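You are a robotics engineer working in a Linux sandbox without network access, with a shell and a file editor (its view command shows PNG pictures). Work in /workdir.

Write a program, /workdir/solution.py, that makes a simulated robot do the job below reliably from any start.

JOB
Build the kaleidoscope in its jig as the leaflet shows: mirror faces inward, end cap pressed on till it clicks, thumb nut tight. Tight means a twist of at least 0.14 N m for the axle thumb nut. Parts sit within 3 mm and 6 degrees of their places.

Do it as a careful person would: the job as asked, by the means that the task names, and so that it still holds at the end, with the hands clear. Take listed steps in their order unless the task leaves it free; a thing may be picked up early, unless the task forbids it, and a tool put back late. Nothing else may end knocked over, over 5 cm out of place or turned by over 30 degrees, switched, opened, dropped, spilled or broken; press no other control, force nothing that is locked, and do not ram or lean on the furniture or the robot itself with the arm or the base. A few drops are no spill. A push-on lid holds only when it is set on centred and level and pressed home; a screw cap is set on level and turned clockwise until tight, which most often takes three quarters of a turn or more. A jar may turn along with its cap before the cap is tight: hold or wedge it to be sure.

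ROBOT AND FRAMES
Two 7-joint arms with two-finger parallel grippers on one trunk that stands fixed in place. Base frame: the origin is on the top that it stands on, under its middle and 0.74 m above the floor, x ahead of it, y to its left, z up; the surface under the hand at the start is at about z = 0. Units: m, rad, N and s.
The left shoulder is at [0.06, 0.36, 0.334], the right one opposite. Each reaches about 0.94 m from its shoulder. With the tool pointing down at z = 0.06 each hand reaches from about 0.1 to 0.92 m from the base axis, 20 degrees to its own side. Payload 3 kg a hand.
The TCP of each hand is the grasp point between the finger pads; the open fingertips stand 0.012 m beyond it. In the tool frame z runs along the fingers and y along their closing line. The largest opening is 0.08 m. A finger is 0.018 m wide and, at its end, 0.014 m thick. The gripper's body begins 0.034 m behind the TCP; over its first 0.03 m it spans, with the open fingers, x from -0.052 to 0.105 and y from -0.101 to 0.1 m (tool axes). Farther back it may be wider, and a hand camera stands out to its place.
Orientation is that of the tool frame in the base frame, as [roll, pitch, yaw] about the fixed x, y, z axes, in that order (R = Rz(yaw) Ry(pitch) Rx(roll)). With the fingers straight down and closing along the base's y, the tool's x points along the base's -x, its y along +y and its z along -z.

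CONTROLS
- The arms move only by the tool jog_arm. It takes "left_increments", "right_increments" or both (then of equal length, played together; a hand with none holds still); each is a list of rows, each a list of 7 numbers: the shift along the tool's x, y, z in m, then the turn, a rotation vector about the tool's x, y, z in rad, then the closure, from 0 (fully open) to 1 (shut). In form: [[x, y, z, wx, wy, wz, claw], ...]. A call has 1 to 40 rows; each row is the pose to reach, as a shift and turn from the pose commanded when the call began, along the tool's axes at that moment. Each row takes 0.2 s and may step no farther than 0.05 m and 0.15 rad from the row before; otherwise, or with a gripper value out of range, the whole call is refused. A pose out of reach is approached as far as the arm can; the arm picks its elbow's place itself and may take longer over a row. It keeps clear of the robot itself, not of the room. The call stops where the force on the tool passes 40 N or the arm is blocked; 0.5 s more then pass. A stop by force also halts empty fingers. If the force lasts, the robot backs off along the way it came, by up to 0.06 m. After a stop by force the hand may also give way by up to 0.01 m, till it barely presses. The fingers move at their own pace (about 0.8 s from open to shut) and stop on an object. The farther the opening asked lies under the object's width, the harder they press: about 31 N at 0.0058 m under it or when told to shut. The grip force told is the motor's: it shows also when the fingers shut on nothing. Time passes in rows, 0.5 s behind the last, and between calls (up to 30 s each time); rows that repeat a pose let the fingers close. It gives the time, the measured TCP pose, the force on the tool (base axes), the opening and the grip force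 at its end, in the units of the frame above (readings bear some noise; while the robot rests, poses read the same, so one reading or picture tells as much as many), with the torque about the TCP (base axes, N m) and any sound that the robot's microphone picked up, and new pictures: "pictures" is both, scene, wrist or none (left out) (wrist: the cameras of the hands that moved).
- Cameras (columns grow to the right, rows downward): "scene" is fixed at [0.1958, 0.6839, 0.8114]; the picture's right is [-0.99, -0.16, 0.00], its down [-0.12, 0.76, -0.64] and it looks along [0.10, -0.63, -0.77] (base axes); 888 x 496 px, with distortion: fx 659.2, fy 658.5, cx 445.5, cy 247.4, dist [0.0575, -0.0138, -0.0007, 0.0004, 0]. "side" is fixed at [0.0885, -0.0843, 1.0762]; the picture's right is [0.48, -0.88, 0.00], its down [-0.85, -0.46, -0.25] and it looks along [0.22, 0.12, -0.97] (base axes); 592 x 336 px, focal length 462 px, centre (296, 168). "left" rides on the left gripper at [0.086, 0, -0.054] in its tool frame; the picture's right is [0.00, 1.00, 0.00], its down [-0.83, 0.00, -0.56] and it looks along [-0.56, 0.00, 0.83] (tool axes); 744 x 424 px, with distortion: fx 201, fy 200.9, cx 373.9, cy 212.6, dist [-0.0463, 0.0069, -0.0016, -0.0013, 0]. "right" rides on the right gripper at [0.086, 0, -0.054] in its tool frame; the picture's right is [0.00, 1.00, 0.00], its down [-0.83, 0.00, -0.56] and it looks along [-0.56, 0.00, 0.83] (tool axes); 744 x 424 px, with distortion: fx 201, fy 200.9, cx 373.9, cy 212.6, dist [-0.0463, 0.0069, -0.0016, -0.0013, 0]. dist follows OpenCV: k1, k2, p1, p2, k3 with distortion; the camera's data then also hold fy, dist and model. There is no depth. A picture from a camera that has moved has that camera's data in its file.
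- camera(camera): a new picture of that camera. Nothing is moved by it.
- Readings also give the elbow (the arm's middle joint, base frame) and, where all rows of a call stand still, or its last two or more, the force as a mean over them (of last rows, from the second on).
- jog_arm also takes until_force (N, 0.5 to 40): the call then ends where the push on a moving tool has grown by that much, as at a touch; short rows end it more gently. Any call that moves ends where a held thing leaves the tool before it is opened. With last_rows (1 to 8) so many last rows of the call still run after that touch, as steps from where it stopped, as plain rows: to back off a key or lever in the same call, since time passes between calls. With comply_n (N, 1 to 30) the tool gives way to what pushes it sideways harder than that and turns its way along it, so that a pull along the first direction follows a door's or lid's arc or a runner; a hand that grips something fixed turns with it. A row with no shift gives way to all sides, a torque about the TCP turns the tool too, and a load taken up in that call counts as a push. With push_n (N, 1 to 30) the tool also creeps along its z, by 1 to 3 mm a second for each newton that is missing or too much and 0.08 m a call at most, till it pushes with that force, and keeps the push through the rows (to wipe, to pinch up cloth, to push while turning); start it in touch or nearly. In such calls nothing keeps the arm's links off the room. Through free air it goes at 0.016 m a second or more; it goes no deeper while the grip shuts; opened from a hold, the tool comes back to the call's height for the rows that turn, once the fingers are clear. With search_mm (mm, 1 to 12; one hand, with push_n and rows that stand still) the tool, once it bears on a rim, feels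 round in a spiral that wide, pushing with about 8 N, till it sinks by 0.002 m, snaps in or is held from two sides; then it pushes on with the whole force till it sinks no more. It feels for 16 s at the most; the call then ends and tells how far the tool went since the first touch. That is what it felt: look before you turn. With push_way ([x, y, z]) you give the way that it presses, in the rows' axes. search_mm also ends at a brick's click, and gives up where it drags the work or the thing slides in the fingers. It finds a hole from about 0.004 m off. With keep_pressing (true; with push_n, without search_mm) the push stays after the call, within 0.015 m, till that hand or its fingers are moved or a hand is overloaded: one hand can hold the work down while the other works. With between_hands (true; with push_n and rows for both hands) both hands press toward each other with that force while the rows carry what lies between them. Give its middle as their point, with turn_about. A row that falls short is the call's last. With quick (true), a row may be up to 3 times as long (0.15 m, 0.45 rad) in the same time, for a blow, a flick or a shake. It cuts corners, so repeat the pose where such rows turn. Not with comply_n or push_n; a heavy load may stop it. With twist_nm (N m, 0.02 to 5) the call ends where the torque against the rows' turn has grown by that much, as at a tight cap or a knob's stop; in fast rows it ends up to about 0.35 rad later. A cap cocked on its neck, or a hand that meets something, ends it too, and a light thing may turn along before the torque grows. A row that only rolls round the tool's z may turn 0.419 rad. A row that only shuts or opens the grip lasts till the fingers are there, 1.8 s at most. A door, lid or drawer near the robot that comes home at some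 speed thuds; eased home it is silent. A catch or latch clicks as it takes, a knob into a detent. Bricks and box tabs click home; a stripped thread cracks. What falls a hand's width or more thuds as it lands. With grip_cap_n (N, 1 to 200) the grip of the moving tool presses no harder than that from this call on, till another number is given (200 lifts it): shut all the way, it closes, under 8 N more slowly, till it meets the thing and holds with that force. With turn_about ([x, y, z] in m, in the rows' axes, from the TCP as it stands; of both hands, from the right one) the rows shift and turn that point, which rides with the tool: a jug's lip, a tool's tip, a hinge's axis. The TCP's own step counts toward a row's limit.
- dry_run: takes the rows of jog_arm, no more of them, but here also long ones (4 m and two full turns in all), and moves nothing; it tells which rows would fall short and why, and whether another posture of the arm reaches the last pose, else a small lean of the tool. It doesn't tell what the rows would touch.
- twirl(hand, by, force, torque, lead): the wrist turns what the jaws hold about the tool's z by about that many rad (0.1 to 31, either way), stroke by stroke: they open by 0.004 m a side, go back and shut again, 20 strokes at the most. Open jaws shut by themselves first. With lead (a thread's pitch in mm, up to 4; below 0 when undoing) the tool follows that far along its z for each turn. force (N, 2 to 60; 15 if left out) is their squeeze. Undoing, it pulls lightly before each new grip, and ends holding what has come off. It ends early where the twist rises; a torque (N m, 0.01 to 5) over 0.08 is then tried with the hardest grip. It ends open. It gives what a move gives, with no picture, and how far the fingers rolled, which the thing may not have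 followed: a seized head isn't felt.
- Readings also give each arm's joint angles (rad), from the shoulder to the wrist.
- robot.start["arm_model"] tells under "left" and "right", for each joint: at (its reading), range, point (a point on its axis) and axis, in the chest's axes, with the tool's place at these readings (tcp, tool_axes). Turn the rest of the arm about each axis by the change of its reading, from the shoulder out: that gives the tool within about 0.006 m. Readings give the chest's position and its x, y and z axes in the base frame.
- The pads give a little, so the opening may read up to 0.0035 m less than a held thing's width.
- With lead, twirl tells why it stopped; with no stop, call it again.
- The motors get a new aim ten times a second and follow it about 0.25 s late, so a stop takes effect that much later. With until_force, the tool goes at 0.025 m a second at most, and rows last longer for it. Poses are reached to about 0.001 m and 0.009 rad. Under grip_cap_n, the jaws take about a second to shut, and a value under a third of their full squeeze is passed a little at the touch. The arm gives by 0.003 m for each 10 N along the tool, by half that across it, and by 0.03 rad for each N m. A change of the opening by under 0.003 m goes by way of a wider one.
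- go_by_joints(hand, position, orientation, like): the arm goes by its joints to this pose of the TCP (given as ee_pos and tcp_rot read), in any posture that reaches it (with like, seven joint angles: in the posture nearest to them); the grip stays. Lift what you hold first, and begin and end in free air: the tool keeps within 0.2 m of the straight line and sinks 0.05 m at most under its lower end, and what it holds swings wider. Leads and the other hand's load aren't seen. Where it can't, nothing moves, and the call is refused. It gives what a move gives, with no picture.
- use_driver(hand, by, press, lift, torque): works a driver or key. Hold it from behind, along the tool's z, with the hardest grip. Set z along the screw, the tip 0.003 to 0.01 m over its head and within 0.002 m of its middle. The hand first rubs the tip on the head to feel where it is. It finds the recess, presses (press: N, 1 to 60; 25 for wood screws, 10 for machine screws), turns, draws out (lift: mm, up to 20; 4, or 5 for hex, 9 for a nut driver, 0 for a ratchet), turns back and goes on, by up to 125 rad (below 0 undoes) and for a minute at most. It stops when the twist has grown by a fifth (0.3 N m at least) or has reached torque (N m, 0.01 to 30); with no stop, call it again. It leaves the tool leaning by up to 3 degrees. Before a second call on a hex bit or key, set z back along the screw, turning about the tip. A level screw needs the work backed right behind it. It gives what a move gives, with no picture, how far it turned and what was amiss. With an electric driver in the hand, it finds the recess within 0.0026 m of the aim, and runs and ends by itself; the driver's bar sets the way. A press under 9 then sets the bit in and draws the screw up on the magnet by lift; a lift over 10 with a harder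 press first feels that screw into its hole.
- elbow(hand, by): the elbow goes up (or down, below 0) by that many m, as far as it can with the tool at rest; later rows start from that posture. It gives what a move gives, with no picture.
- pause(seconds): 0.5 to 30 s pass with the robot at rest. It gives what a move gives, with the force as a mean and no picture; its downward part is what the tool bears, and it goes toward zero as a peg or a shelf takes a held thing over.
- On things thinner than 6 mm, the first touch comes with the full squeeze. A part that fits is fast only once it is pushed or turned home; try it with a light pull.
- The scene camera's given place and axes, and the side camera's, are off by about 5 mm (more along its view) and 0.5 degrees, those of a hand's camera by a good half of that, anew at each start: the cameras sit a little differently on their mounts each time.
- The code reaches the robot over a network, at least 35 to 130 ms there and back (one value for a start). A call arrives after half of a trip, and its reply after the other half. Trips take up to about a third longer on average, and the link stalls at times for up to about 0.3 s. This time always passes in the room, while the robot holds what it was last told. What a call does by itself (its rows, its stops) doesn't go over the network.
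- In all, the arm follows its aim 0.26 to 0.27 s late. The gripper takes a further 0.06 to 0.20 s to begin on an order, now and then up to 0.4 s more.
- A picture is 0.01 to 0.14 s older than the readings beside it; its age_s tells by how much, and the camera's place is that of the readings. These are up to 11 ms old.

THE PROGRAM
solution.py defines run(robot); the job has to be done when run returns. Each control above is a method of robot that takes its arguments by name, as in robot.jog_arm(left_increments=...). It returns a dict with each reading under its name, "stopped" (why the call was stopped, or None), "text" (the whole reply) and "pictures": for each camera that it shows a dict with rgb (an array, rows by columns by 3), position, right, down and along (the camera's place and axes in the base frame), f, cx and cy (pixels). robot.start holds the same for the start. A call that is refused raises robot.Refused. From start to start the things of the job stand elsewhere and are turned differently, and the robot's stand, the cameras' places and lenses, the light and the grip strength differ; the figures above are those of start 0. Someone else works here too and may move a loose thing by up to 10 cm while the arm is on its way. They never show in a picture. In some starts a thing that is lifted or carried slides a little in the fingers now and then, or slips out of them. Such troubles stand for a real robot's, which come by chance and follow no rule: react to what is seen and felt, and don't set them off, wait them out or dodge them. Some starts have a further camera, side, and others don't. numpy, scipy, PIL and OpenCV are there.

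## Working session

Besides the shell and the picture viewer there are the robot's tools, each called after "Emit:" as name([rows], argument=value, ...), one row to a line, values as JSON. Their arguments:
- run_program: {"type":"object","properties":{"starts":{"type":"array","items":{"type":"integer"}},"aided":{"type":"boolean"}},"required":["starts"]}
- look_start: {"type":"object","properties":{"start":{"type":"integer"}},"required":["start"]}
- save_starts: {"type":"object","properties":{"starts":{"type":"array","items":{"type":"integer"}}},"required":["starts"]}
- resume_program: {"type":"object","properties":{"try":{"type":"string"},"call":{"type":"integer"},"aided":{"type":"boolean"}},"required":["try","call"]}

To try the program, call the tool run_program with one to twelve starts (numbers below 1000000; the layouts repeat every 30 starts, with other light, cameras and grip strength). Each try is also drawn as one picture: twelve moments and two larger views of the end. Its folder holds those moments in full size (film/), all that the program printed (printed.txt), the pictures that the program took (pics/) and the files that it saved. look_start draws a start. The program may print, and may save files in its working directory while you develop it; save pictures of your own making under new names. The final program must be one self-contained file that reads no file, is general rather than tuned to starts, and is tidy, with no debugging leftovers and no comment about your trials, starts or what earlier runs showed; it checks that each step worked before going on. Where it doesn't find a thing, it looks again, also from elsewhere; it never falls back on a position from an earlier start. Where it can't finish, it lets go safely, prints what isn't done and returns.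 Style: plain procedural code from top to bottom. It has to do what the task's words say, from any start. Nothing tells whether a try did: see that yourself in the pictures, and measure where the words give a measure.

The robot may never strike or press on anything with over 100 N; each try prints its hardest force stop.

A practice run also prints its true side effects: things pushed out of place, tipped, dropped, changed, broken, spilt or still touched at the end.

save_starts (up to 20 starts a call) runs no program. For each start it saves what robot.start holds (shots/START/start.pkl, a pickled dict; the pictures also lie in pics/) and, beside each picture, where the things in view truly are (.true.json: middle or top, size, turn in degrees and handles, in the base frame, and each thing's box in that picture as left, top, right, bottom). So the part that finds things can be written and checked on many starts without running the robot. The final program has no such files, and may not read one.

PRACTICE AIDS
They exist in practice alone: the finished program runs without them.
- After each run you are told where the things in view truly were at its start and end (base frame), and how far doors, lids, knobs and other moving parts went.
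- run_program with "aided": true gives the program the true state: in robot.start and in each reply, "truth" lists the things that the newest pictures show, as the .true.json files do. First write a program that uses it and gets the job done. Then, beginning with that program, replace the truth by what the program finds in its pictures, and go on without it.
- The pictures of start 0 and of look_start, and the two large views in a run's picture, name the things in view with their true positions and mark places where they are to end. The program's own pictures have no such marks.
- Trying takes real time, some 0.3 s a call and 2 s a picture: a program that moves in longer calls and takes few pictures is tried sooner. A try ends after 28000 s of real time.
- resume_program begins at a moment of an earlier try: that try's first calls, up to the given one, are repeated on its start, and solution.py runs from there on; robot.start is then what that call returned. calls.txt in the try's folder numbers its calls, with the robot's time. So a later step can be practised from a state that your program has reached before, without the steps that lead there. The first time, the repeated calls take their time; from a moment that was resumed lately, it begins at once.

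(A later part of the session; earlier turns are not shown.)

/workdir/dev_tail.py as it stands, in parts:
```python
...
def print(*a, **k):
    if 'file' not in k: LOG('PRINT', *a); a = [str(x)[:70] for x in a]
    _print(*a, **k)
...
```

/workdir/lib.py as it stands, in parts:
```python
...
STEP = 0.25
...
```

```bash
cd /workdir && cat src/i_job.py; cat build.sh; cat dev_tail.py 2>/dev/null || cat src/dev_tail.py
```

```text
# ---------------------------------------------------------------- the steps of the job

def carry_to_seat(name, lift):
    """Takes the held thing to a place so far above its seat. Returns the seat's frame."""
    seats = S.things['barrel'].frame @ seats_of(name)
    works = seats @ inverse(S.grip)
    return seats[go_to_best(works, shifted(works, lift * UP), seat_costs(name, inverse(S.grip)[None])[:, 0])]


def line_up(seat, lift, tip=(0, 0, 0)):
    """Looks at the held thing and sets it so far over the seat; tip is the point of it that must be the most exact."""
    if not look_at_load():
        raise Setback('the held part is not seen where it should be')
    if not grip_suits(S.held_name):
        raise Setback('the part has turned in the fingers')
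    wanted = shifted(seat, lift * UP)
    goal = wanted @ inverse(S.grip)
    if np.linalg.norm(rotvec(goal[:3, :3].T @ S.tool[:3, :3])) > 0.05 or np.linalg.norm((goal - S.tool)[:2, 3]) > 0.003:
        settle(shifted(goal, max((S.held.frame - wanted)[2, 3], 0) * UP))
    if jog(goal, step=0.005, force=3):
        # It has met the work too soon, so it hangs lower in the fingers than it seemed to.
        S.grip = inverse(S.tool) @ shifted(S.held.frame, max((wanted - S.held.frame)[2, 3] - 0.005, -0.01) * UP)
        raise Setback('the part touched something on the way to its seat')
    for share in (0, 0.7, 0.7):
        miss = (apply(wanted, tip) - apply(S.held.frame, tip)) * (1, 1, 0)
        if np.linalg.norm(miss) < 0.0004:
            break
        goal = shifted(goal, share * miss)
        settle(goal)


def seen_in_seat(name):
    """Whether a picture shows a thing that was just let go in its seat."""
    item, frame = S.things[name], S.things[name].frame
    share, count = fit([shoot()], [item], [(2, 2, 0.3, 0, 0, 3) if name in MIRRORS else (0.5, 0.5, 1.5, 0, 0, 0)])
    off, item.frame = np.linalg.norm((item.frame - frame)[:3, 3]), frame
    return share > 0.4 and count > 8 and off < 0.003


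def leave_seated(name, seat, opening):
    """Lets a part go in its seat and checks that it has stayed there."""
    let_go(seat, opening)
    S.seated.append(name)
    rise(0.045)
    if not seen_in_seat(name) and name in PARTS:
        S.seated.remove(name)
        item = S.things['unseen'] = S.things.pop(name)
        found = locate(name, LOOKOUTS[:4])
        del S.things['unseen']
        if found:
            raise Setback(f'the {name} has not stayed in its seat')
        S.things[name] = item
        S.seated.append(name)


def insert_mirror(name):
    """Slides a mirror down its groove, its dark back against the wall. A miss is felt and tells which way to shift."""
    fetch(name)
    seat = carry_to_seat(name, 0.125)
    outward = 0.0
    for sideways in (0, 0, 0, 0.0012, -0.0012, 0):
        line_up(seat @ pose((outward, sideways, 0)), 0.111, MIRROR_FOOT)
        lower(0.226, force=2.5, step=0.002)
        bottom = apply(S.held.frame, MIRROR_FOOT)[2]
        if bottom > 0.115:
            outward = np.clip(outward + (-0.0009 if bottom > 0.1205 else 0.0009), -0.0018, 0.0018)
        elif look_at_load() and apply(inverse(seat) @ S.held.frame, MIRROR_FOOT)[0] > -0.0022:
            break
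        jog(shifted(S.aim, (0.134 - bottom) * UP), step=0.005)
    else:
        raise Setback('the mirror does not find its groove')
    lower(seat[2, 3] - 0.003, force=5, step=0.004)
    if S.held.frame[2, 3] > seat[2, 3] + 0.02:
        raise Setback('the mirror sticks in its groove')
    jog(shifted(S.aim, 0.0015 * UP))
    leave_seated(name, seat, 0.042)


def press_cap(name):
    """Sets the cap over the mirrors' ends and presses it down till it clicks."""
    fetch(name)
    seat = carry_to_seat(name, 0.09)
    line_up(seat, 0.04)
    line_up(seat, 0.02)
    lower(seat[2, 3] - 0.002, force=3, step=0.002)
    if S.held.frame[2, 3] > seat[2, 3] + 0.009:
        feel_down(3)
    for force in (14, 20, 26):
        lower(seat[2, 3] - 0.008, force=force, step=0.002)
        if S.reply.get('heard') or S.held.frame[2, 3] > seat[2, 3] + 0.009:
            break
    if S.held.frame[2, 3] > seat[2, 3] + 0.002:
        raise Setback('the cap does not go home')
    leave_seated(name, seat, 0.036)


def slide_on_axle(name):
    """Takes a part down the axle till it rests on what is below it. Returns its seat."""
    fetch(name)
    seat = carry_to_seat(name, AXLE_TIP + 0.025 - SEAT_HEIGHTS[name])
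    for _ in range(3):
        line_up(seat, AXLE_TIP + 0.007 - seat[2, 3])
        lower(seat[2, 3] - 0.004, force=2.5)
        early = S.held.frame[2, 3] - AXLE_TIP
        if early > 0.001:
            # It has met the axle's tip too soon, so it hangs lower in the fingers than it seemed to.
            S.grip = inverse(S.tool) @ shifted(S.held.frame, -early * UP)
        elif S.held.frame[2, 3] > seat[2, 3] + 0.003:
            feel_down(4)
            lower(seat[2, 3] - 0.004, force=2.5)
        if S.held.frame[2, 3] < min(seat[2, 3] + 0.008, AXLE_TIP - 0.003):
            return seat
        jog(shifted(S.aim, (AXLE_TIP + 0.012 - S.held.frame[2, 3]) * UP), step=0.005)
    raise Setback(f'the {name} does not go down the axle')


def stack(name):
    leave_seated(name, slide_on_axle(name), PARTS[name].width + 0.012)


def clear_round_barrel(_):
    """Moves parts out into the open that no hand could take once the wheels stand out over them."""
    wheels = {f'{name} to come': thing(name, S.things['barrel'].frame @ seats_of(name)[0]) for name in ('red wheel', 'green wheel')}
    for name in ('spacer', 'green wheel', 'nut'):
        if S.held:
            put_down()
        if name not in S.things and not locate(name):
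            raise Setback(f'the {name} is not to be found')
        things = S.things
        if np.linalg.norm((things[name].frame[:3, 3] - apply(things['barrel'].frame, AXLE))[:2]) < 0.14:
            S.things = {**things, **wheels}
            cost = best_hand(name)[1]
            S.things = things
            if cost > 3:
                pick(name)
                put_down()


def twist_held():
    """Grips the nut hard and turns it on by small steps. Returns the highest twist that it bore, in N m."""
    set_opening(0)
    twists = [0.0]
    while len(twists) < (8 if max(twists) > 0.06 else 4) and max(twists) < 0.22:
        jog(S.aim @ pose(turn=rot('z', 1.5)), force=15)
        twist = reading('moment')[2]
        stand(2)
        twists.append((twist + reading('moment')[2]) / 2)
    set_opening(0.038)
    return max(twists)


def centre_on_nut():
    yaw = np.degrees(np.arctan2(-S.tool[0, 1], S.tool[1, 1]))
    goal = pose(apply(S.things['barrel'].frame, AXLE + (NUT_HOME + 0.016) * UP), rot('z', yaw) @ DOWN)
    if np.linalg.norm((goal - S.tool)[:3, 3]) > 0.004 and jog(goal, step=0.004, force=5):
        raise Setback('the fingers touched something beside the nut')
    settle(goal)


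def screw_nut(name):
    """Sets the nut on the axle and spins it down till it is tight."""
    if name not in S.seated:
        let_go(slide_on_axle(name), 0.038)
        S.seated.append(name)
    else:
        set_opening(0.038)
        works = np.array([S.things[name].frame @ grip(0, yaw, 0) for yaw in range(0, 360, 30)])
        go_to_best(works, shifted(works, 0.05 * UP), np.zeros(len(works)))
    for _ in range(6):
        centre_on_nut()
        reply = note(S.robot.twirl(hand=S.arm.hand, by=16, force=15, torque=0.2, lead=0.8))
        S.closure = float(1 - S.width / 0.08)
        centre_on_nut()
        if twist_held() > (0.15 if reply['stopped'] else 0.19):
            break
    else:
        raise Setback('the nut does not come tight')
    S.things[name].frame = S.things['barrel'].frame @ pose(AXLE + NUT_HOME * UP)
    rise(0.045)
    if not seen_in_seat(name):
        print('The nut is tight, but it is not seen all the way down.')


STEPS = [('survey', survey), *[(name, insert_mirror) for name in MIRRORS], ('cap', press_cap), ('room for the wheels', clear_round_barrel),
         ('red wheel', stack), ('spacer', stack), ('green wheel', stack), ('nut', screw_nut)]


def get_clear():
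    """Lifts the hand out from among the things."""
    stand(3)
    if S.closure == 1 and not S.held:
        set_opening(0.04)
    if hand_gap(S.tool[None], S.width)[0] < 0.012:
        rise(0.02)


def succeeds(name, action, *arguments):
    """Does something that may go wrong. Tells whether it worked."""
    try:
        action(*arguments)
        return True
    except (Setback, S.robot.Refused) as setback:
        print(f'{name}: {setback}')
        S.failures[name, S.arm.hand] += 1.5 if isinstance(setback, NoWay) else 0.2
        return False


def attempt(name, step):
    """Tries a step until it has worked; now and then the part is set down and taken anew. Tells whether it has."""
    for tries in range(1, 10):
        if succeeds(name, step, name) or (name in S.seated and name != 'nut'):
            return True
        succeeds(name, get_clear) or succeeds(name, get_clear)
        if S.held and tries % 2 == 0 and not succeeds(name, put_down):
            succeeds(name, get_clear)
    return False


def begin(robot):
    vars(S).clear()
    vars(S).update(robot=robot, arms={hand: read_arm(robot.start, hand) for hand in OTHER}, board=thing('board', pose((0.38, -0.15, 0))),
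                   things={}, seated=[], failures=Counter(), held=None, held_name=None, closure=0.0)
    switch_arm('left')
    note(robot.start)


def run(robot):
    begin(robot)
    left = [name for name, _ in STEPS]
    for name, step in STEPS:
        if not attempt(name, step):
            break
        left.remove(name)
    for _ in range(3):
        if S.held and not succeeds('setting down', put_down):
            succeeds('setting down', get_clear)
    succeeds('parking', get_clear)
    succeeds('parking', park)
    print('Not done: ' + ', '.join(left) if left else 'The kaleidoscope is built.')
#!/bin/bash
cd /workdir
cat src/[a-z]_*.py > lib.py
if [ "$1" = final ]; then grep -v 'S\.dbg' lib.py > solution.py; else cat lib.py dev_tail.py > solution.py; fi
python -m py_compile solution.py


# ================================================================ development hooks
import json, os, pickle, time
np.set_printoptions(precision=2, suppress=True, linewidth=220)
_log = [None]; _n = [0, 0, 0]; _t0 = time.time()
def LOG(*a):
    if _log[0] is None: _log[0] = open('log.txt', 'w')
    print(*a, file=_log[0], flush=True)
def vec(f): return np.r_[f[:3, 3] * 1000, np.degrees(rotvec(f[:3, :3]))]
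def state():
    st = {k: v for k, v in vars(S).items() if k not in ('robot', 'dbg', 'dbg2')}
    st['reply'] = {k: v for k, v in S.reply.items() if k not in ('pictures', 'text', 'arm_model')}
    return st
class Proxy:
    def __init__(self, robot): self.r = robot; self.start = robot.start; self.Refused = robot.Refused
    def __getattr__(self, name):
        def call(**k):
            h = S.arm.hand
            try: r = getattr(self.r, name)(**k)
            except self.Refused as e:
                LOG('  - REFUSED', name, h, np.array(k.get('position', 0)) * 1000, np.array(k.get('like', 0)), 'from', S.q, str(e)[:100]); raise
            _n[0] += 1
            if name == 'camera':
                _n[1] += 1; pic = dict(r['pictures'][k['camera']]); pic['state'] = state(); pic['truth'] = r.get('truth')
                pic['rgb'] = cv2.imencode('.png', pic['rgb'])[1]
                pickle.dump(pic, open('p%03d.pkl' % _n[1], 'wb')); LOG('  %d PIC %d' % (_n[0], _n[1]), 'drift', _n[2])
                for t in r.get('truth') or []:
                    w = S.held.kind.split()[0] if S.held else '-'
                    if w in t['name'] and t['centre'][2] > .085: LOG('      truth', t['name'], t['centre'], t['yaw'], t['tilt'], t['foot_top_z'])
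            elif name == 'pause' and k['seconds'] == 0.5: _n[2] = (np.array(r[h + '_ee_pos']) - S.tool[:3, 3]) * 1000
            else:
                opt = {a: b for a, b in k.items() if 'incr' not in a and a not in ('position', 'orientation', 'like', 'hand', 'push_way')}
                extra = {a: b for a, b in r.items() if b and not a.startswith(('left_', 'right_', 'chest', 'right joints', 'left joints', 'stopped in')) and a not in ('text', 'truth', 'pictures', 't', 'stopped')}
                LOG('  %d %s%s t%.0f/%.0f' % (_n[0], name[:3], h[0].upper(), r['t'], time.time() - _t0), (np.array(r[h + '_ee_pos']) * 1000).round(1), np.array(r[h + '_joint angles']), 'w%.1f' % (r[h + '_grip_width'] * 1000),
                    'F', r[h + '_ft_force'], r[h + '_moment'][2], opt or '', extra or '', ('STOP ' + r['stopped'].replace('the force on the tool changed by as much as was asked', 'touch')[:130].split(';')[0]) if r['stopped'] else '')
            return r
        return call
_fit = fit
def fit(views, items, spreads, *a):
    before = items[0].frame; r = _fit(views, items, spreads, *a)
    if not S.__dict__.get('quiet'): LOG('    fit', items[0].kind, '%.2f %d' % r, 'moved', vec(inverse(before) @ items[0].frame), 'at', vec(items[0].frame)[:3], 'mount %s' % vec(S.arm.mount) if a else '')
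    return r
def _quiet(f):
    def g(*a, **k):
        q = S.__dict__.get('quiet'); S.quiet = True
        try: r = f(*a, **k)
        finally: S.quiet = q
        if f.__name__ == 'find': LOG('    find', a[0], r, '%.2f %d' % S.dbg2, (vec(S.things[a[0]].frame)[:3], round(float(tilt_of(S.things[a[0]].frame)))) if r else '')
        if f.__name__ == 'best_pose' and not q: LOG('    best_pose %.2f tilt %.0f' % (r[0], tilt_of(r[1].frame)))
        if f.__name__ == 'effort': LOG('    effort', a[0], S.arm.hand, '%.2f' % r)
        return r
    return g
find, best_pose, review, effort = _quiet(find), _quiet(best_pose), _quiet(review), _quiet(effort)
def _logged(f):
    def g(*a, **k):
        LOG('>', f.__name__, *[x if isinstance(x, str) else round(x, 3) for x in a if isinstance(x, (str, float))]); return f(*a, **k)
    return g
pick, put_down, line_up, locate, get_clear, carry_to_seat, seen_in_seat, park = map(_logged, (pick, put_down, line_up, locate, get_clear, carry_to_seat, seen_in_seat, park))
_print = print
def print(*a, **k):
    if 'file' not in k: LOG('PRINT', *a); a = [str(x)[:70] for x in a]
    _print(*a, **k)
_attempt = attempt
def attempt(name, step):
    LOG('=== STEP', name, 'after call', _n[0]); pickle.dump((state(), _n[0]), open('state_%s.pkl' % name.replace(' ', '_'), 'wb'))
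    return _attempt(name, step)
_run = run
def run(robot):
    global STEPS, begin
    cfg = json.load(open('/workdir/dev.json'))
    if cfg.get('exp'): exec(open('/workdir/' + cfg['exp']).read(), globals())
    names = [n for n, _ in STEPS]
    if cfg.get('state'):
        st, _n[0] = pickle.load(open('/workdir/runs/%s/state_%s.pkl' % (cfg['state'], cfg['step'].replace(' ', '_')), 'rb'))
        for it in [*st['things'].values(), st['board']]: it.solids = SHAPES[it.kind]
        STEPS = STEPS[names.index(cfg['step']):]
        def begin(robot): vars(S).update(st); S.robot = robot
    STEPS = [s for s in STEPS if s[0] not in cfg.get('skip', [])]
    if cfg.get('until'): STEPS = STEPS[:[n for n, _ in STEPS].index(cfg['until']) + 1]
    _run(Proxy(robot))
    LOG('END real', round(time.time() - _t0), 'cpu', round(time.process_time()))
```

```bash
cd /workdir && echo '{}' > dev.json && cat st.py ed.py lq.sh lz.sh tr.py idx.py && cat q12.py fake.py && ls runs | tail -30
```

```text
import pickle, numpy as np, cv2, importlib, sys
from lib import *
import lib
np.set_printoptions(precision=2, suppress=True, linewidth=220)
_start=[]
def use(st):
    vars(S).clear(); vars(S).update(st)
    if 'arms' not in st:
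        start=pickle.load(open('/workdir/shots/0/start.pkl','rb')) if not _start else _start[0]
        _start[:]=[start]
        S.arms={h:read_arm(start,h) for h in OTHER}; switch_arm('right'); S.arm.mount=st['mount']; S.arm.balance=st['balance']
        S.failures=Counter(); S.held_name=S.held and S.held.kind
    for it in [*S.things.values(), S.board] + ([S.held] if S.held else []): it.solids = SHAPES[it.kind]
def load_pic(run, n):
    p = pickle.load(open('runs/%s/p%03d.pkl' % (run, n), 'rb')); use(p['state']); p['rgb'] = cv2.imdecode(p['rgb'], 1)
    return view_of(p), p
def load_step(run, step):
    use(pickle.load(open('runs/%s/state_%s.pkl' % (run, step.replace(' ', '_')), 'rb'))[0])
def vec(f): return np.r_[f[:3, 3] * 1000, np.degrees(rotvec(f[:3, :3]))]
def overlay(view, items, scale=3, box=None):
    im = cv2.resize(np.clip(view.image, 0, 255).astype(np.uint8)[..., ::-1].copy(), None, fx=scale, fy=scale, interpolation=cv2.INTER_CUBIC)
    allp = []
    for it in items:
        p = edges_of(it, view)[0]
        if len(p):
            px = project(view, apply(it.frame, p)); allp.append(px)
            for x, y in px: cv2.circle(im, (int((x + .5) * scale), int((y + .5) * scale)), 1, (255, 0, 255), -1)
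    if box is None and allp:
        a = np.concatenate(allp); lo = np.maximum(a.min(0) - 25, 0); hi = a.max(0) + 25; box = (*lo, *hi)
    if box is not None:
        x0, y0, x1, y1 = [int(b * scale) for b in box]; im = im[y0:y1, x0:x1]
    return im
def montage(ims, path='v/a.png', h=420, width=1400):
    ims = [cv2.resize(i, (max(1, int(i.shape[1] * h / i.shape[0])), h), interpolation=cv2.INTER_AREA) for i in ims]
    rows, row = [], []
    for i in ims:
        i = i[:, :width]
        if sum(r.shape[1] for r in row) + i.shape[1] > width: rows.append(row); row = []
        row.append(i)
    rows.append(row)
    out = [np.pad(np.hstack(r), ((0, 0), (0, width - sum(i.shape[1] for i in r)), (0, 0))) for r in rows]
    cv2.imwrite(path, np.vstack(out))
def crop(view,point,half=.025,size=200):
    c=project(view,np.array([point]))[0]; r=half/np.linalg.norm(eye_of(view)-point)*view.focus[0]*1.1; s=size/2/r
    return cv2.warpAffine(np.clip(view.image,0,255).astype(np.uint8)[...,::-1].copy(),np.array([[s,0,size/2-s*c[0]],[0,s,size/2-s*c[1]]]),(size,size),flags=cv2.INTER_CUBIC)
def pics(key,cond,dist=(0,.16)):
    I=pickle.load(open('idx.pkl','rb')); out=[]
    for f,(T,h,pos) in I.items():
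        for t in T or []:
            if key in t['name'] and cond(t,h) and dist[0]<np.linalg.norm(np.subtract(t['centre'],pos))<dist[1]: out.append((f[5:-9],int(f[-7:-4]),t))
    return out
def rep(path, old, new):
    p='/workdir/src/'+path; s=open(p).read()
    assert s.count(old)==1, (path, s.count(old), old[:60])
    open(p,'w').write(s.replace(old,new))
def sub(path, a, b, new):
    p='/workdir/src/'+path; s=open(p).read()
    assert s.count(a)==1, (path, s.count(a), a[:60])
    i=s.index(a); j=s.index(b,i+1) if b else len(s)
    open(p,'w').write(s[:i]+new+s[j:])
#!/bin/bash
# log of one step without plain moves: lq.sh RUN STEP [first] [last] [width]
awk -v s="=== STEP $2" 'index($0,"=== STEP")==1{on=(index($0,s)==1)} on' runs/$1/log.txt | grep -v "go_[LR]\|truth kal" | sed -e 's/  */ /g; s/\] \[[^]]*\] w/] w/; s/ F \[[^]]*\] [-0-9.]*//; s/ t[0-9]*\/[0-9]*//; s/ drift.*//; s/.head pan, tilt.: \[[^]]*\]//; s/ {} //; s/stopped in row [0-9]* ([a-z]* hand)//' -e "s/{'until_force': \([0-9.]*\)}/u\1/" | cut -c1-${5:-130} | sed -n "${3:-1},${4:-60}p"
#!/bin/bash
# log of one step, squeezed: lz.sh RUN STEP [lines]
awk -v s="=== STEP $2" 'index($0,"=== STEP")==1{on=(index($0,s)==1)} on' runs/$1/log.txt | grep -v "^      truth kal\|PIC" | sed -e 's/  */ /g; s/ F \[[^]]*\] [-0-9.]*//; s/ t[0-9]*\/[0-9]*//; s/go_by_joints //; s/ it found no way there; nothing moved//; s/\] from \[.*\]$/]/' -e "s/{'until_force': \([0-9.]*\)}/u\1/; s/stopped in row [0-9]* ([a-z]* hand)//" | cut -c1-${4:-150} | head -${3:-60}
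import pickle,glob,sys
last=None
for f in sorted(glob.glob('/workdir/runs/%s/p*.pkl'%sys.argv[1])):
    p=pickle.load(open(f,'rb'))
    for t in p['truth'] or []:
        k=(t['centre'],t['yaw'],t['tilt'])
        if sys.argv[2] in t['name'] and k!=last: last=k; print(f[-8:-4],p['state']['reply']['t'],*k)
import pickle,glob,os
from collections import defaultdict
I=pickle.load(open('idx.pkl','rb')) if os.path.exists('idx.pkl') else {}
for f in sorted(glob.glob('runs/*/p[0-9]*.pkl')):
    if f in I or int(f[5:8])<29: continue
    try: p=pickle.load(open(f,'rb'))
    except Exception as e: continue
    if 'state' not in p: continue
    st=p['state']; I[f]=(p['truth'],st['held'].kind if st.get('held') else None,p['position'])
pickle.dump(I,open('idx.pkl','wb'))
if __name__=='__main__':
    D=defaultdict(list)
    for f,(T,h,pos) in I.items():
        for t in T or []:
            if 'mirror' not in t['name'] and 'kal' not in t['name'] and t['tilt']>25 and t['centre'][2]<.06: D[f[5:-9],t['name'],tuple(t['centre']),t['tilt']].append(int(f[-7:-4]))
    for k,v in D.items(): print(*k,len(v),v[-6:])
import pickle,time,sys
from lay import *
np.set_printoptions(precision=2, suppress=True, linewidth=220)
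st=pickle.load(open('shots/0/start.pkl','rb'))
S.arms={h:read_arm(st,h) for h in ('left','right')}; S.seated=[]; S.failures=Counter()
for s in map(int,sys.argv[1:]):
    B,parts=setup(s); out=''; t=time.time()
    for name in ('cap','red wheel','spacer','green wheel','nut'):
        if name not in S.things: out+=' %s unseen |'%name; continue
        out+=' '+name[:3]+('/%d'%tilt_of(S.things[name].frame) if tilt_of(S.things[name].frame)>2 else '')
        for hand in ('right','left'):
            switch_arm(hand); S.q=HOME; S.width=.04
            e=effort(name); out+=' %s%.1f'%(hand[0],e)
            if e<1.5: break
        out+=' |'; del S.things[name]
    print(s,B[:2].round(2),out,round(time.time()-t),flush=True)
"""Kinematic stand-in for the robot, with vision stubbed by the truth: tests the planning alone."""
import pickle,time,sys
import lib, lay
from lib import *
np.set_printoptions(precision=2, suppress=True, linewidth=220)
class Refused(Exception): pass
class Fake:
    Refused=Refused
    def __init__(s,n):
        s.start=pickle.load(open('shots/%d/start.pkl'%n,'rb')); s.r={k:v for k,v in s.start.items() if k.startswith(('left_','right_'))}; s.n=0; s.t=0; s.mingap=9; s.ref=0
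    def out(s,h,q,stopped=None):
        T=chain(q[None])[0][0]; s.n+=1
        s.r.update({h+'_ee_pos':T[:3,3],h+'_tcp_rot':Rotation.from_matrix(T[:3,:3]).as_euler('xyz'),h+'_joint angles':q})
        return dict(s.r,stopped=stopped)
    def go_by_joints(s,hand,position,orientation,like):
        q=follow(np.array(like)[None],pose(position,Rotation.from_euler('xyz',orientation).as_matrix()),8)[0]
        g=min(arm_gap(q)[0],min(block_gap(chain(q)[0],b,S.body[:12])[0] for b in hand_blocks(.03))-.012)
        if g<.003: s.ref+=1; raise Refused('no way')
        s.t+=1+np.abs(q[0]-S.q).max()*1.5
        return s.out(hand,q[0])
    def jog_arm(s,**k):
        h=S.arm.hand; rows=np.array(k[h+'_increments']); q=S.q[None]; s.t+=1+.2*len(rows)
        for r in rows:
            if np.abs(r[:6]).max(): q=follow(q,S.aim@pose(r[:3],spin(r[3:6])),4)[0]
        w=.08*(1-rows[-1,6]); s.r[h+'_grip_width']=max(w,.014 if w==0 else 0)
        return s.out(h,q[0])
    def pause(s,seconds): return s.out(S.arm.hand,S.q)
def install(n):
    B,parts=lay.layout(n)
    def find_board(v): S.board.frame=pose(B); return True
    def find(name,views):
        if name in last: 
            it=last.pop(name); t=unrest(name,it.frame[:3,:3])
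            if name in MIRRORS: f=pose(turn=rot('z',heading_of(it.frame))@rot('y',90*np.sign(-it.frame[2,0])))
            else: f=pose(turn=rot('z',yaw_of(it.frame))) if t<37 else pose(turn=rot('z',heading_of(it.frame))@rot('y',90))
            S.things[name]=thing(it.kind,laid(thing(it.kind,f),(*middle_of(it)[:2],BOARD_TOP)))
        else: S.things[name]=thing(name,parts.get(name,pose(B+(.08,-.15,.012))))
        return True
    last={}; lg=lib.let_go
    def let_go(f,o): last[S.held_name]=S.held; lg(f,o)
    def mark(name):
        f=getattr(lib,name)
        def g(*a): trail.append(name[:3]+':'+S.arm.hand[0]) if name!='park' or 1 else 0; return f(*a)
        setattr(lib,name,g)
    for m in ('take_hold','put_down','park'): mark(m)
    vars(lib).update(find_board=find_board,find=find,let_go=let_go,shoot=lambda:None,fit=lambda *a:(1,100),balance_colours=lambda v:0,review=lambda *a:0,look_closely=lambda *a:0,look_at_load=lambda:True,
        seen_in_seat=lambda n:True,STEPS=[(a,b if a!='nut' else stack) for a,b in STEPS])
trail=[]
if __name__=='__main__':
    n=int(sys.argv[1]); install(n); r=Fake(n); t=time.time(); msgs=[]
    lib.print=lambda m:msgs.append(m[:60])
    at=lib.attempt
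    def attempt(name,step): trail.append('|'+name[:3]); return at(name,step)
    lib.attempt=attempt
    lib.run(r); print(n,'calls',r.n,'t%.0f'%r.t,'cpu%.0f'%(time.time()-t),'ref',r.ref,' '.join(trail).replace('tak:','').replace('par:','P').replace('put:','DOWN'),msgs,flush=True)
036_start2
036_start4
036_start7
036_start8
037_start11
037_start12
037_start15
037_start18
037_start20
037_start3
037_start5
037_start6
037_start9
038_start3
039_start3
040_start33
040_start41
040_start45
040_start48
040_start56
040_start58
040_start60
040_start62
040_start66
040_start69
040_start70
040_start72
041_start3
042_start3
042_start4
```

```bash
cd /workdir && cat lay.py x_drop.py x_drop2.py; ./lq.sh 040_start72 "mirror 3" 1 120 200
```

```text
import json,glob,pickle
from lib import *
def layout(s):
    th={}
    for f in glob.glob(f'/workdir/shots/{s%30}/pics/*.true.json')+glob.glob(f'/workdir/shots/{s%30+30}/pics/*.true.json'):
        for t in json.load(open(f))['things']: th[(t['name'],tuple(np.round(t['centre'],2)))]=t
    m=sorted([t['centre'] for t in th.values() if 'mirror' in t['name']],key=lambda c:c[1]); B=np.array([m[0][0]+.021,m[0][1]-.13,0])
    out={}
    for kind,word,h in (('cap','cap',.012),('red wheel','red',.007),('spacer','spacer',.005),('green wheel','green',.007),('nut','nut',.007)):
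        l=[t for t in th.values() if word in t['name']]
        if not l: continue
        t=l[0]; c=np.array(t['centre']); R=rot('z',t['yaw']+90)
        if kind=='cap': c=c+R@[.0083,0,0]
        if 5<t['tilt']<45:
            d=np.abs(c-B)[:2]-BOARD_HALF; k=d.argmax(); o=np.zeros(3); o[k]=np.sign((c-B)[k]); R=spin(np.cross(UP,o)*np.radians(t['tilt']))
        if t['tilt']>45: R=R@rot('y',90)
        out[kind]=pose(c,R)@pose((0,0,-h))
    return B,out
def setup(s):
    B,parts=layout(s)
    S.board=thing('board',pose(B)); S.things={'barrel':thing('barrel',pose(B)),'jig':thing('jig',pose(B))}; S.held=None
    for k,f in parts.items(): S.things[k]=thing(k,f)
    return B,parts
rng = np.random.default_rng(int(abs(robot_seed)) if 'robot_seed' in globals() else os.getpid())
def drop(name):
    pick(name)
    seats = S.things['barrel'].frame @ seats_of(name)
    works = seats @ inverse(S.grip)
    q = options_for(works, shifted(works, 0.125 * UP), np.zeros(1), np.inf)[0][2]
    way = [S.q] + route(q)
    path = np.concatenate([joint_way(a, b)[:-1] for a, b in zip(way, way[1:])])
    tools = chain(path)[0]; d = np.r_[0, np.cumsum(np.linalg.norm(np.diff(tools[:, :3, 3], axis=0), axis=1))]
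    k = min(int(np.searchsorted(d, rng.uniform(-0.04, min(d[-1] - .03, 0.3)))), len(path) - 2)
    if k: travel([w for w in way[1:] if np.abs(path[:k] - w).max(1).min() < 1e-6] + [path[k]])
    direction = unit((inverse(tools[k]) @ tools[k + 1])[:3, 3]) * (k > 0)
    LOG('DROP at', vec(S.tool)[:3], k, d[k])
    S.held = S.held_name = None; S.closure = 0.45
    play([[*(direction * 0.02 * i), 0, 0, 0] for i in (1, 2, 3)], None)
    stand(5)
    jog(shifted(S.aim, 0.05 * UP))
def looks(_):
    for lookout in LOOKOUTS[:5] + LOOKOUTS[7:9]: look_from_lookout(*lookout)
    S.robot.camera(camera='scene')
def attempt(name, step):
    LOG('=== STEP', name, 'after call', _n[0]); pickle.dump((state(), _n[0]), open('state_%s.pkl' % name.replace(' ', '_'), 'wb'))
    succeeds(name, step, name); succeeds(name, get_clear); return True
STEPS = [('survey', survey), *[(name, drop) for name in MIRRORS], ('looks', looks), ('end', lambda _: None)]
rng = np.random.default_rng(int(abs(robot_seed)) if 'robot_seed' in globals() else os.getpid())
def drop(name):
    for _ in range(3):
        if succeeds(name, fetch, name): break
        succeeds(name, get_clear)
    else: return
    seats = S.things['barrel'].frame @ seats_of(name)
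    works = seats @ inverse(S.grip)
    q = options_for(works, shifted(works, (0.09 if name == 'cap' else AXLE_TIP + 0.025 - SEAT_HEIGHTS[name]) * UP), seat_costs(name, inverse(S.grip)[None])[:, 0], np.inf)[0][2]
    way = [S.q] + route(q)
    path = np.concatenate([joint_way(a, b)[:-1] for a, b in zip(way, way[1:])])
    tools = chain(path)[0]; d = np.r_[0, np.cumsum(np.linalg.norm(np.diff(tools[:, :3, 3], axis=0), axis=1))]
    k = min(int(np.searchsorted(d, rng.uniform(-0.01, min(d[-1] - .02, 0.3)))), len(path) - 2)
    if k: travel([w for w in way[1:] if np.abs(path[:k] - w).max(1).min() < 1e-6] + [path[k]])
    direction = unit((inverse(tools[k]) @ tools[k + 1])[:3, 3]) * (k > 0)
    LOG('DROP at', vec(S.tool)[:3], k, d[k])
    S.held = S.held_name = None; S.closure = 1 - (S.width + 0.012) / 0.08
    play([[*(direction * 0.02 * i), 0, 0, 0] for i in (1, 2, 3)], None)
    stand(5)
    jog(shifted(S.aim, 0.05 * UP))
def looks(_):
    for lookout in LOOKOUTS[:5]: look_from_lookout(*lookout)
def attempt(name, step):
    LOG('=== STEP', name, 'after call', _n[0]); pickle.dump((state(), _n[0]), open('state_%s.pkl' % name.replace(' ', '_'), 'wb'))
    succeeds(name, step, name); succeeds(name, get_clear); return True
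STEPS = [('survey', survey), *[(name, drop) for name in ('spacer', 'nut', 'cap', 'red wheel', 'green wheel')], ('looks', looks), ('end', lambda _: None)]
=== STEP mirror 3 after call 86
> pick mirror 3
 effort mirror 3 right 0.97
 87 jogR [363.6 -90. 194.9] w44.1 
 92 PIC 18
 fit mirror 0.97 136 moved [-0.37 0.37 -0.17 0.13 -0.99 -0.14] at [348.96 180.31 138.03] 
 93 jogR [348.6 180. 166.5] w44.1 u4 
 95 PIC 19
 fit mirror 0.98 174 moved [-0.53 -0.26 -0.1 -0.03 0.38 0.1 ] at [348.43 180.05 137.91] 
 96 jogR [348.8 179.1 139.1] w44.1 u4 
 97 jogR [348.9 179. 139.2] w30.9 
 98 jogR [348.2 179.7 200. ] w30.9 u10 
> carry_to_seat mirror 3 0.125
> line_up 0.111
 105 PIC 20
 truth mirror strip [0.364, -0.07, 0.201] 30.0 1 [0.14, 0.262]
 fit mirror 0.89 243 moved [-0.76 -0.03 0.37 0.58 -0.41 0.32] at [365.08 -70.11 262.59] 
 fit mirror 0.89 243 moved [-0.77 -0.01 0.39 0.57 -0.43 0.71] at [365.06 -70.12 262.61] 
 fit mirror 0.89 243 moved [-0.78 -0.02 0.38 0.58 -0.43 0.73] at [365.07 -70.13 262.6 ] 
 106 jogR [364.7 -67.2 249.5] w30.9 u3 
 108 jogR [363.1 -67.8 245.3] w30.9 u2.5 STOP : touch
 109 jogR [363. -67. 257.1] w30.9 u8 
> line_up 0.111
 111 PIC 21
 truth mirror strip [0.364, -0.068, 0.195] 30.0 0 [0.134, 0.256]
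 fit mirror 0.87 242 moved [-0.79 0.26 -0.16 -0.42 -0.1 0.37] at [363.75 -68.92 256.03] 
 fit mirror 0.87 245 moved [-0.56 0.32 0.28 -0.5 -3.38 2.29] at [363.58 -68.75 256.47] 
 fit mirror 0.87 245 moved [-0.69 0.33 0.25 -0.51 -3.43 2.38] at [363.64 -68.87 256.44] 
 112 jogR [364.4 -69.3 248.9] w30.9 u3 
 116 jogR [364.8 -69.7 242.3] w30.9 u2.5 STOP : touch
 117 jogR [364.3 -68.9 256.3] w30.9 u8 
> line_up 0.111
 119 PIC 22
 truth mirror strip [0.365, -0.07, 0.194] 29.0 0 [0.133, 0.255]
 fit mirror 0.87 243 moved [ 0.54 -0.19 0.16 0.43 -0.04 -0.15] at [364.92 -70.28 255.4 ] 
 fit mirror 0.87 243 moved [ 0.78 -0.2 0.24 0.44 0.02 -0.22] at [364.81 -70.06 255.48] 
 fit mirror 0.87 243 moved [ 0.83 -0.2 0.26 0.44 0.04 -0.16] at [364.79 -70.02 255.5 ] 
 120 jogR [363. -67.3 248. ] w30.9 u3 
 123 jogR [364.6 -68.4 242.3] w30.9 u2.5 STOP : touch
 124 jogR [363.9 -67. 256.1] w30.9 u8 
> line_up 0.111
 126 PIC 23
 truth mirror strip [0.365, -0.068, 0.194] 30.0 0 [0.133, 0.255]
 fit mirror 0.94 244 moved [-0.46 0.08 -0.05 -0.21 0.09 0.44] at [364.6 -68.81 255.15] 
 fit mirror 0.94 242 moved [-0.56 0.1 -0.09 -0.21 0.08 0.99] at [364.64 -68.9 255.11] 
 fit mirror 0.94 242 moved [-0.62 0.1 -0.12 -0.21 0.04 0.92] at [364.67 -68.95 255.08] 
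 127 jogR [361.3 -67.3 249.2] w30.9 u3 
 130 jogR [361.4 -67.5 245.2] w30.9 u2.5 STOP : touch
 131 jogR [360.8 -68.2 256.7] w30.9 u8 
> line_up 0.111
 133 PIC 24
 truth mirror strip [0.362, -0.069, 0.195] 29.0 0 [0.134, 0.256]
 fit mirror 0.85 243 moved [ 0.85 -0.31 0.22 0.22 0.19 -0.21] at [361.42 -69.22 255.95] 
 fit mirror 0.86 245 moved [ 1.22 -0.32 0.34 0.23 0.31 -0.37] at [361.24 -68.89 256.07] 
 fit mirror 0.83 240 moved [-3.24 0.3 -0.81 -1. -6. 1.51] at [362.95 -73.06 254.92] 
 135 jogR [364.6 -67.6 249.9] w30.9 u3 
 139 jogR [364.8 -67.6 245.1] w30.9 u2.5 STOP : touch
 140 jogR [365. -68. 256.4] w30.9 u8 
> line_up 0.111
 142 PIC 25
 truth mirror strip [0.366, -0.069, 0.194] 29.0 0 [0.133, 0.255]
 fit mirror 0.95 243 moved [-0.6 0.19 -0.24 -0.21 -0.17 0.94] at [365.75 -69.54 255.41] 
 fit mirror 0.95 243 moved [-0.75 0.21 -0.3 -0.21 -0.15 2.05] at [365.81 -69.68 255.36] 
 fit mirror 0.95 243 moved [-0.77 0.2 -0.3 -0.2 -0.15 2.15] at [365.83 -69.69 255.36] 
 143 jogR [362.9 -68.8 248.4] w30.9 u3 
 147 jogR [363.6 -69.8 242.2] w30.9 u2.5 STOP : touch
 148 jogR [362.2 -69.3 257.2] w30.9 u8 
PRINT mirror 3: the mirror does not find its groove
> get_clear
 149 jogR [362.3 -69.3 257.2] w30.9 
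 150 jogR [363.5 -69.9 277.9] w30.9 u12 
> carry_to_seat mirror 3 0.125
> line_up 0.111
 154 PIC 26
 truth mirror strip [0.365, -0.069, 0.201] 28.0 0 [0.14, 0.262]
 fit mirror 0.89 244 moved [-0.05 -0.1 0.03 -0.02 -0.01 -0.15] at [365.03 -69.84 262.15] 
 fit mirror 0.90 244 moved [-0.15 -0.09 0.02 -0.05 -0.05 -0.36] at [365.07 -69.94 262.13] 
 fit mirror 0.90 244 moved [-0.07 -0.1 0.04 -0.03 -0.03 -0.36] at [365.05 -69.86 262.15] 
 155 jogR [363.1 -67.6 248.6] w30.9 u3 
 158 jogR [364.3 -68.1 244.6] w30.9 u2.5 STOP : touch
 159 jogR [362.8 -69. 255.9] w30.9 u8 
> line_up 0.111
 161 PIC 27
 truth mirror strip [0.363, -0.07, 0.194] 29.0 0 [0.133, 0.255]
 fit mirror 0.85 244 moved [ 0.26 -0. 0.09 0.16 0.1 -0.64] at [363.42 -70.21 255.04] 
 fit mirror 0.85 244 moved [ 0.42 -0.05 0.14 0.19 0.12 -1.04] at [363.38 -70.05 255.08] 
 fit mirror 0.85 243 moved [ 0.57 -0.04 0.19 0.19 0.17 -0.88] at [363.3 -69.92 255.14] 
 162 jogR [363.3 -69.1 247.6] w30.9 u3 
 164 jogR [363.5 -68.6 226.6] w30.9 u2.5 
 166 PIC 28
 truth mirror strip [0.364, -0.07, 0.165] 29.0 0 [0.104, 0.226]
 fit mirror 0.77 179 moved [-1.35 0.32 -0.16 -0.41 -3.24 0.11] at [364.63 -71.23 225.58] 
 fit mirror 0.59 240 moved [-2.83 0.18 -0.52 -0.21 -4.92 -0.46] at [365.49 -72.45 225.22] 
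 fit mirror 0.64 255 moved [ 4.07 -0.8 0.98 -0.06 -2. -0.68] at [362.89 -65.98 226.72] 
 167 jogR [364.3 -68.2 147.9] w30.9 u5 STOP : touch
 168 jogR [364.8 -69.4 149.4] w30.9 u8 
 169 jogR [364.9 -69.4 149.3] w42.2 
 170 jogR [364.1 -68.5 195.6] w42.2 u12 
> seen_in_seat mirror 3
 172 PIC 29
 fit mirror 0.63 35 moved [-0.64 2.07 -0. 0. 0. -0.44] at [362.73 -71.37 137. ] 
```

```bash
cd /workdir && cat > pk.py <<'E'
import glob,re,sys
from collections import Counter
C=Counter()
for f in sorted(sum([glob.glob('runs/%s_*/log.txt'%r) for r in sys.argv[1:]],[])):
    step=None; out={}
    for l in open(f):
        if l.startswith('=== STEP'): step=l[9:].split(' after')[0]
        if step and step.startswith('mirror') and "'until_force': 2.5" in l:
            z=float(re.search(r'\[([^\]]*)\]',l).group(1).split()[2]); out.setdefault(step,[]).append('ok' if 'STOP' not in l else '%.0f'%z)
    print(f[5:-8],' | '.join(' '.join(v) for v in out.values()))
    for v in out.values(): C[len(v)]+=1
print(sorted(C.items()))
E
python pk.py 036 037 040; grep -h -A12 "line_up 0.111" runs/040_start72/log.txt | grep "go_R\|jogR" | head -40 | cut -c1-170
```

```text
036_start0 
036_start1 
036_start10 
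036_start13 
036_start2 
036_start4 
036_start7 
036_start8 
037_start11 
037_start12 
037_start15 
037_start18 
037_start20 
037_start3 
037_start5 
037_start6 
037_start9 
040_start33 ok | 242 242 ok | ok
040_start41 243 ok | 241 242 244 ok | ok
040_start45 242 245 ok | 242 ok | 243 246 ok
040_start48 ok | 242 ok | ok
040_start56 ok | ok | ok
040_start58 ok | ok | 244 241 ok
040_start60 ok | 242 ok | ok
040_start62 ok | 246 ok | 244 ok
040_start66 242 245 242 245 ok | 241 ok | ok
040_start69 ok | 242 ok | 242 ok
040_start70 ok | 247 ok | 242 241 241 241 244 241 242 242 ok
040_start72 ok | 243 ok | 245 242 242 245 245 242 245 ok
[(1, 17), (2, 11), (3, 4), (4, 1), (5, 1), (8, 1), (9, 1)]
  39 jogR t56/139 [381.8 -79.4 249.1] [ 0.03 -0.49  0.82  2.83 -0.11  0.3  -2.19] w31.1 F [-0.2, 1.0, -1.4] 0.0 {'until_force': 3}  
  40 go_R t57/142 [382.8 -78.8 249. ] [ 0.02 -0.49  0.82  2.83 -0.11  0.3  -2.19] w31.1 F [0.5, -0.5, -0.4] -0.01   
  41 go_R t58/144 [382.8 -79.6 249.2] [ 0.04 -0.48  0.79  2.83 -0.15  0.3  -2.17] w31.1 F [0.3, -0.9, -0.5] -0.01   
  42 jogR t61/154 [382.9 -79.5 227.9] [-0.06 -0.44  0.89  2.84 -0.21  0.23 -2.1 ] w31.1 F [0.0, 0.4, -0.5] 0.0 {'until_force': 2.5}  
  68 jogR t101/274 [362.5 -89.9 248.9] [ 0.62 -0.43  0.13  2.85  0.4   0.4  -0.65] w31.3 F [0.3, 0.8, 0.3] 0.0 {'until_force': 3}  
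  69 go_R t102/275 [363.5 -89.5 249.1] [ 0.62 -0.42  0.13  2.85  0.4   0.4  -0.65] w31.3 F [-1.0, 0.5, 0.5] -0.04   
  70 jogR t104/280 [364.6 -89.6 242.9] [ 0.63 -0.4   0.13  2.85  0.41  0.38 -0.66] w31.3 F [-1.1, 0.6, -0.5] 0.01 {'until_force': 2.5}  STOP stopped in row 6 (right hand)
  71 jogR t105/287 [363.2 -89.7 258.1] [ 0.61 -0.45  0.13  2.84  0.39  0.43 -0.64] w31.3 F [-1.2, 0.8, 0.0] -0.03 {'until_force': 8}  
  74 jogR t107/295 [361.7 -91.6 250.1] [ 0.63 -0.44  0.12  2.86  0.41  0.41 -0.67] w31.3 F [0.2, -0.1, -0.7] 0.02 {'until_force': 3}  
  75 go_R t108/297 [363.  -91.  249.1] [ 0.63 -0.43  0.11  2.85  0.41  0.4  -0.67] w31.3 F [0.6, -0.6, -0.2] 0.03   
  76 go_R t109/299 [363.7 -91.6 249.1] [ 0.62 -0.43  0.12  2.85  0.4   0.41 -0.67] w31.3 F [0.6, 0.3, -0.3] 0.02   
  77 go_R t110/300 [364.  -90.2 249. ] [ 0.62 -0.42  0.12  2.85  0.4   0.41 -0.66] w31.3 F [0.4, 0.2, -1.0] -0.03   
  78 jogR t113/315 [362.5 -90.2 227.5] [ 0.66 -0.36  0.1   2.87  0.45  0.32 -0.7 ] w31.3 F [0.7, 0.3, -0.4] 0.0 {'until_force': 2.5}  
  81 jogR t119/345 [363.2 -91.6 147.9] [ 0.98 -0.06 -0.1   2.82  1.03  0.06 -1.2 ] w31.3 F [1.1, 0.3, -0.2] 0.01 {'until_force': 5}  STOP stopped in row 23 (right hand): 
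  106 jogR t157/437 [364.7 -67.2 249.5] [-0.34 -0.55  1.21  2.52  0.2   0.94  1.71] w30.9 F [-0.7, 1.0, 0.2] -0.01 {'until_force': 3}  
  107 go_R t157/439 [363.9 -69.1 249.4] [-0.34 -0.55  1.2   2.52  0.2   0.94  1.71] w30.9 F [-0.7, -0.4, 0.1] -0.01   
  108 jogR t159/444 [363.1 -67.8 245.3] [-0.34 -0.54  1.22  2.52  0.2   0.93  1.72] w30.9 F [-0.1, 0.2, 1.0] -0.01 {'until_force': 2.5}  STOP stopped in row 4 (right hand
  109 jogR t160/448 [363.  -67.  257.1] [-0.32 -0.56  1.19  2.51  0.2   0.96  1.71] w30.9 F [-0.6, 0.7, -0.1] 0.02 {'until_force': 8}  
  112 jogR t163/455 [364.4 -69.3 248.9] [-0.34 -0.55  1.21  2.52  0.2   0.94  1.72] w30.9 F [-0.2, 0.7, -0.3] 0.03 {'until_force': 3}  
  113 go_R t164/456 [364.2 -68.4 249. ] [-0.34 -0.55  1.21  2.52  0.2   0.94  1.72] w30.9 F [-0.7, 0.0, 0.1] -0.02   
  114 go_R t164/458 [363.1 -69.  248.7] [-0.34 -0.55  1.21  2.52  0.2   0.94  1.72] w30.9 F [-1.0, -0.6, -0.7] 0.04   
  115 go_R t165/459 [363.1 -68.9 248.7] [-0.34 -0.55  1.21  2.52  0.2   0.94  1.72] w30.9 F [-0.3, 0.0, -0.5] 0.03   
  116 jogR t167/464 [364.8 -69.7 242.3] [-0.36 -0.54  1.23  2.53  0.2   0.93  1.73] w30.9 F [-0.8, -0.9, 0.5] 0.01 {'until_force': 2.5}  STOP stopped in row 6 (right hand
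  117 jogR t168/469 [364.3 -68.9 256.3] [-0.34 -0.55  1.2   2.5   0.19  0.97  1.72] w30.9 F [0.1, -0.5, 0.0] -0.01 {'until_force': 8}  
  120 jogR t171/476 [363.  -67.3 248. ] [-0.34 -0.55  1.22  2.52  0.19  0.94  1.73] w30.9 F [-0.5, -0.3, -0.2] 0.02 {'until_force': 3}  
  121 go_R t172/478 [363.2 -68.3 248.9] [-0.34 -0.55  1.21  2.52  0.19  0.94  1.72] w30.9 F [0.1, -0.3, -0.5] 0.0   
  122 go_R t172/479 [363.2 -68.2 249. ] [-0.34 -0.55  1.21  2.52  0.19  0.94  1.72] w30.9 F [1.4, 0.7, -1.1] 0.0   
  123 jogR t174/484 [364.6 -68.4 242.3] [-0.36 -0.54  1.24  2.52  0.19  0.92  1.73] w30.9 F [-0.8, -1.0, 0.1] 0.01 {'until_force': 2.5}  STOP stopped in row 5 (right hand
  124 jogR t175/489 [363.9 -67.  256.1] [-0.33 -0.56  1.2   2.51  0.19  0.96  1.72] w30.9 F [-0.9, -0.6, 1.0] 0.0 {'until_force': 8}  
  127 jogR t178/498 [361.3 -67.3 249.2] [-0.34 -0.55  1.21  2.52  0.2   0.95  1.74] w30.9 F [0.1, -0.5, -1.0] 0.0 {'until_force': 3}  
  128 go_R t179/499 [362.4 -67.7 249. ] [-0.34 -0.55  1.21  2.52  0.2   0.94  1.73] w30.9 F [0.5, -0.3, -0.1] 0.03   
  129 go_R t179/501 [361.7 -68.1 248.9] [-0.33 -0.55  1.21  2.52  0.2   0.94  1.73] w30.9 F [-0.4, -1.1, 0.7] -0.01   
  130 jogR t181/505 [361.4 -67.5 245.2] [-0.34 -0.54  1.22  2.52  0.2   0.94  1.73] w30.9 F [0.3, 0.0, -0.1] 0.0 {'until_force': 2.5}  STOP stopped in row 4 (right hand):
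  131 jogR t182/509 [360.8 -68.2 256.7] [-0.31 -0.56  1.18  2.52  0.2   0.97  1.72] w30.9 F [-0.3, 0.6, 0.5] -0.02 {'until_force': 8}  
  134 go_R t184/516 [364.8 -68.2 256.5] [-0.33 -0.55  1.19  2.51  0.2   0.96  1.72] w30.9 F [0.4, 0.4, -0.9] 0.01   
  135 jogR t186/518 [364.6 -67.6 249.9] [-0.34 -0.54  1.21  2.52  0.2   0.94  1.73] w30.9 F [-0.5, -0.5, -0.7] 0.01 {'until_force': 3}  
  136 go_R t186/519 [364.6 -67.6 248.8] [-0.34 -0.54  1.21  2.52  0.2   0.94  1.73] w30.9 F [0.4, 1.2, -0.2] 0.03   
  137 go_R t187/522 [365.1 -68.7 248.8] [-0.34 -0.54  1.21  2.52  0.2   0.94  1.73] w30.9 F [-0.3, -0.2, 0.0] -0.01   
  138 go_R t188/523 [364.5 -67.6 248.6] [-0.34 -0.54  1.21  2.52  0.19  0.94  1.73] w30.9 F [0.0, -0.5, -0.2] -0.02   
  139 jogR t189/527 [364.8 -67.6 245.1] [-0.35 -0.53  1.22  2.52  0.19  0.93  1.74] w30.9 F [-0.4, 0.0, -0.6] 0.02 {'until_force': 2.5}  STOP stopped in row 4 (right hand
```

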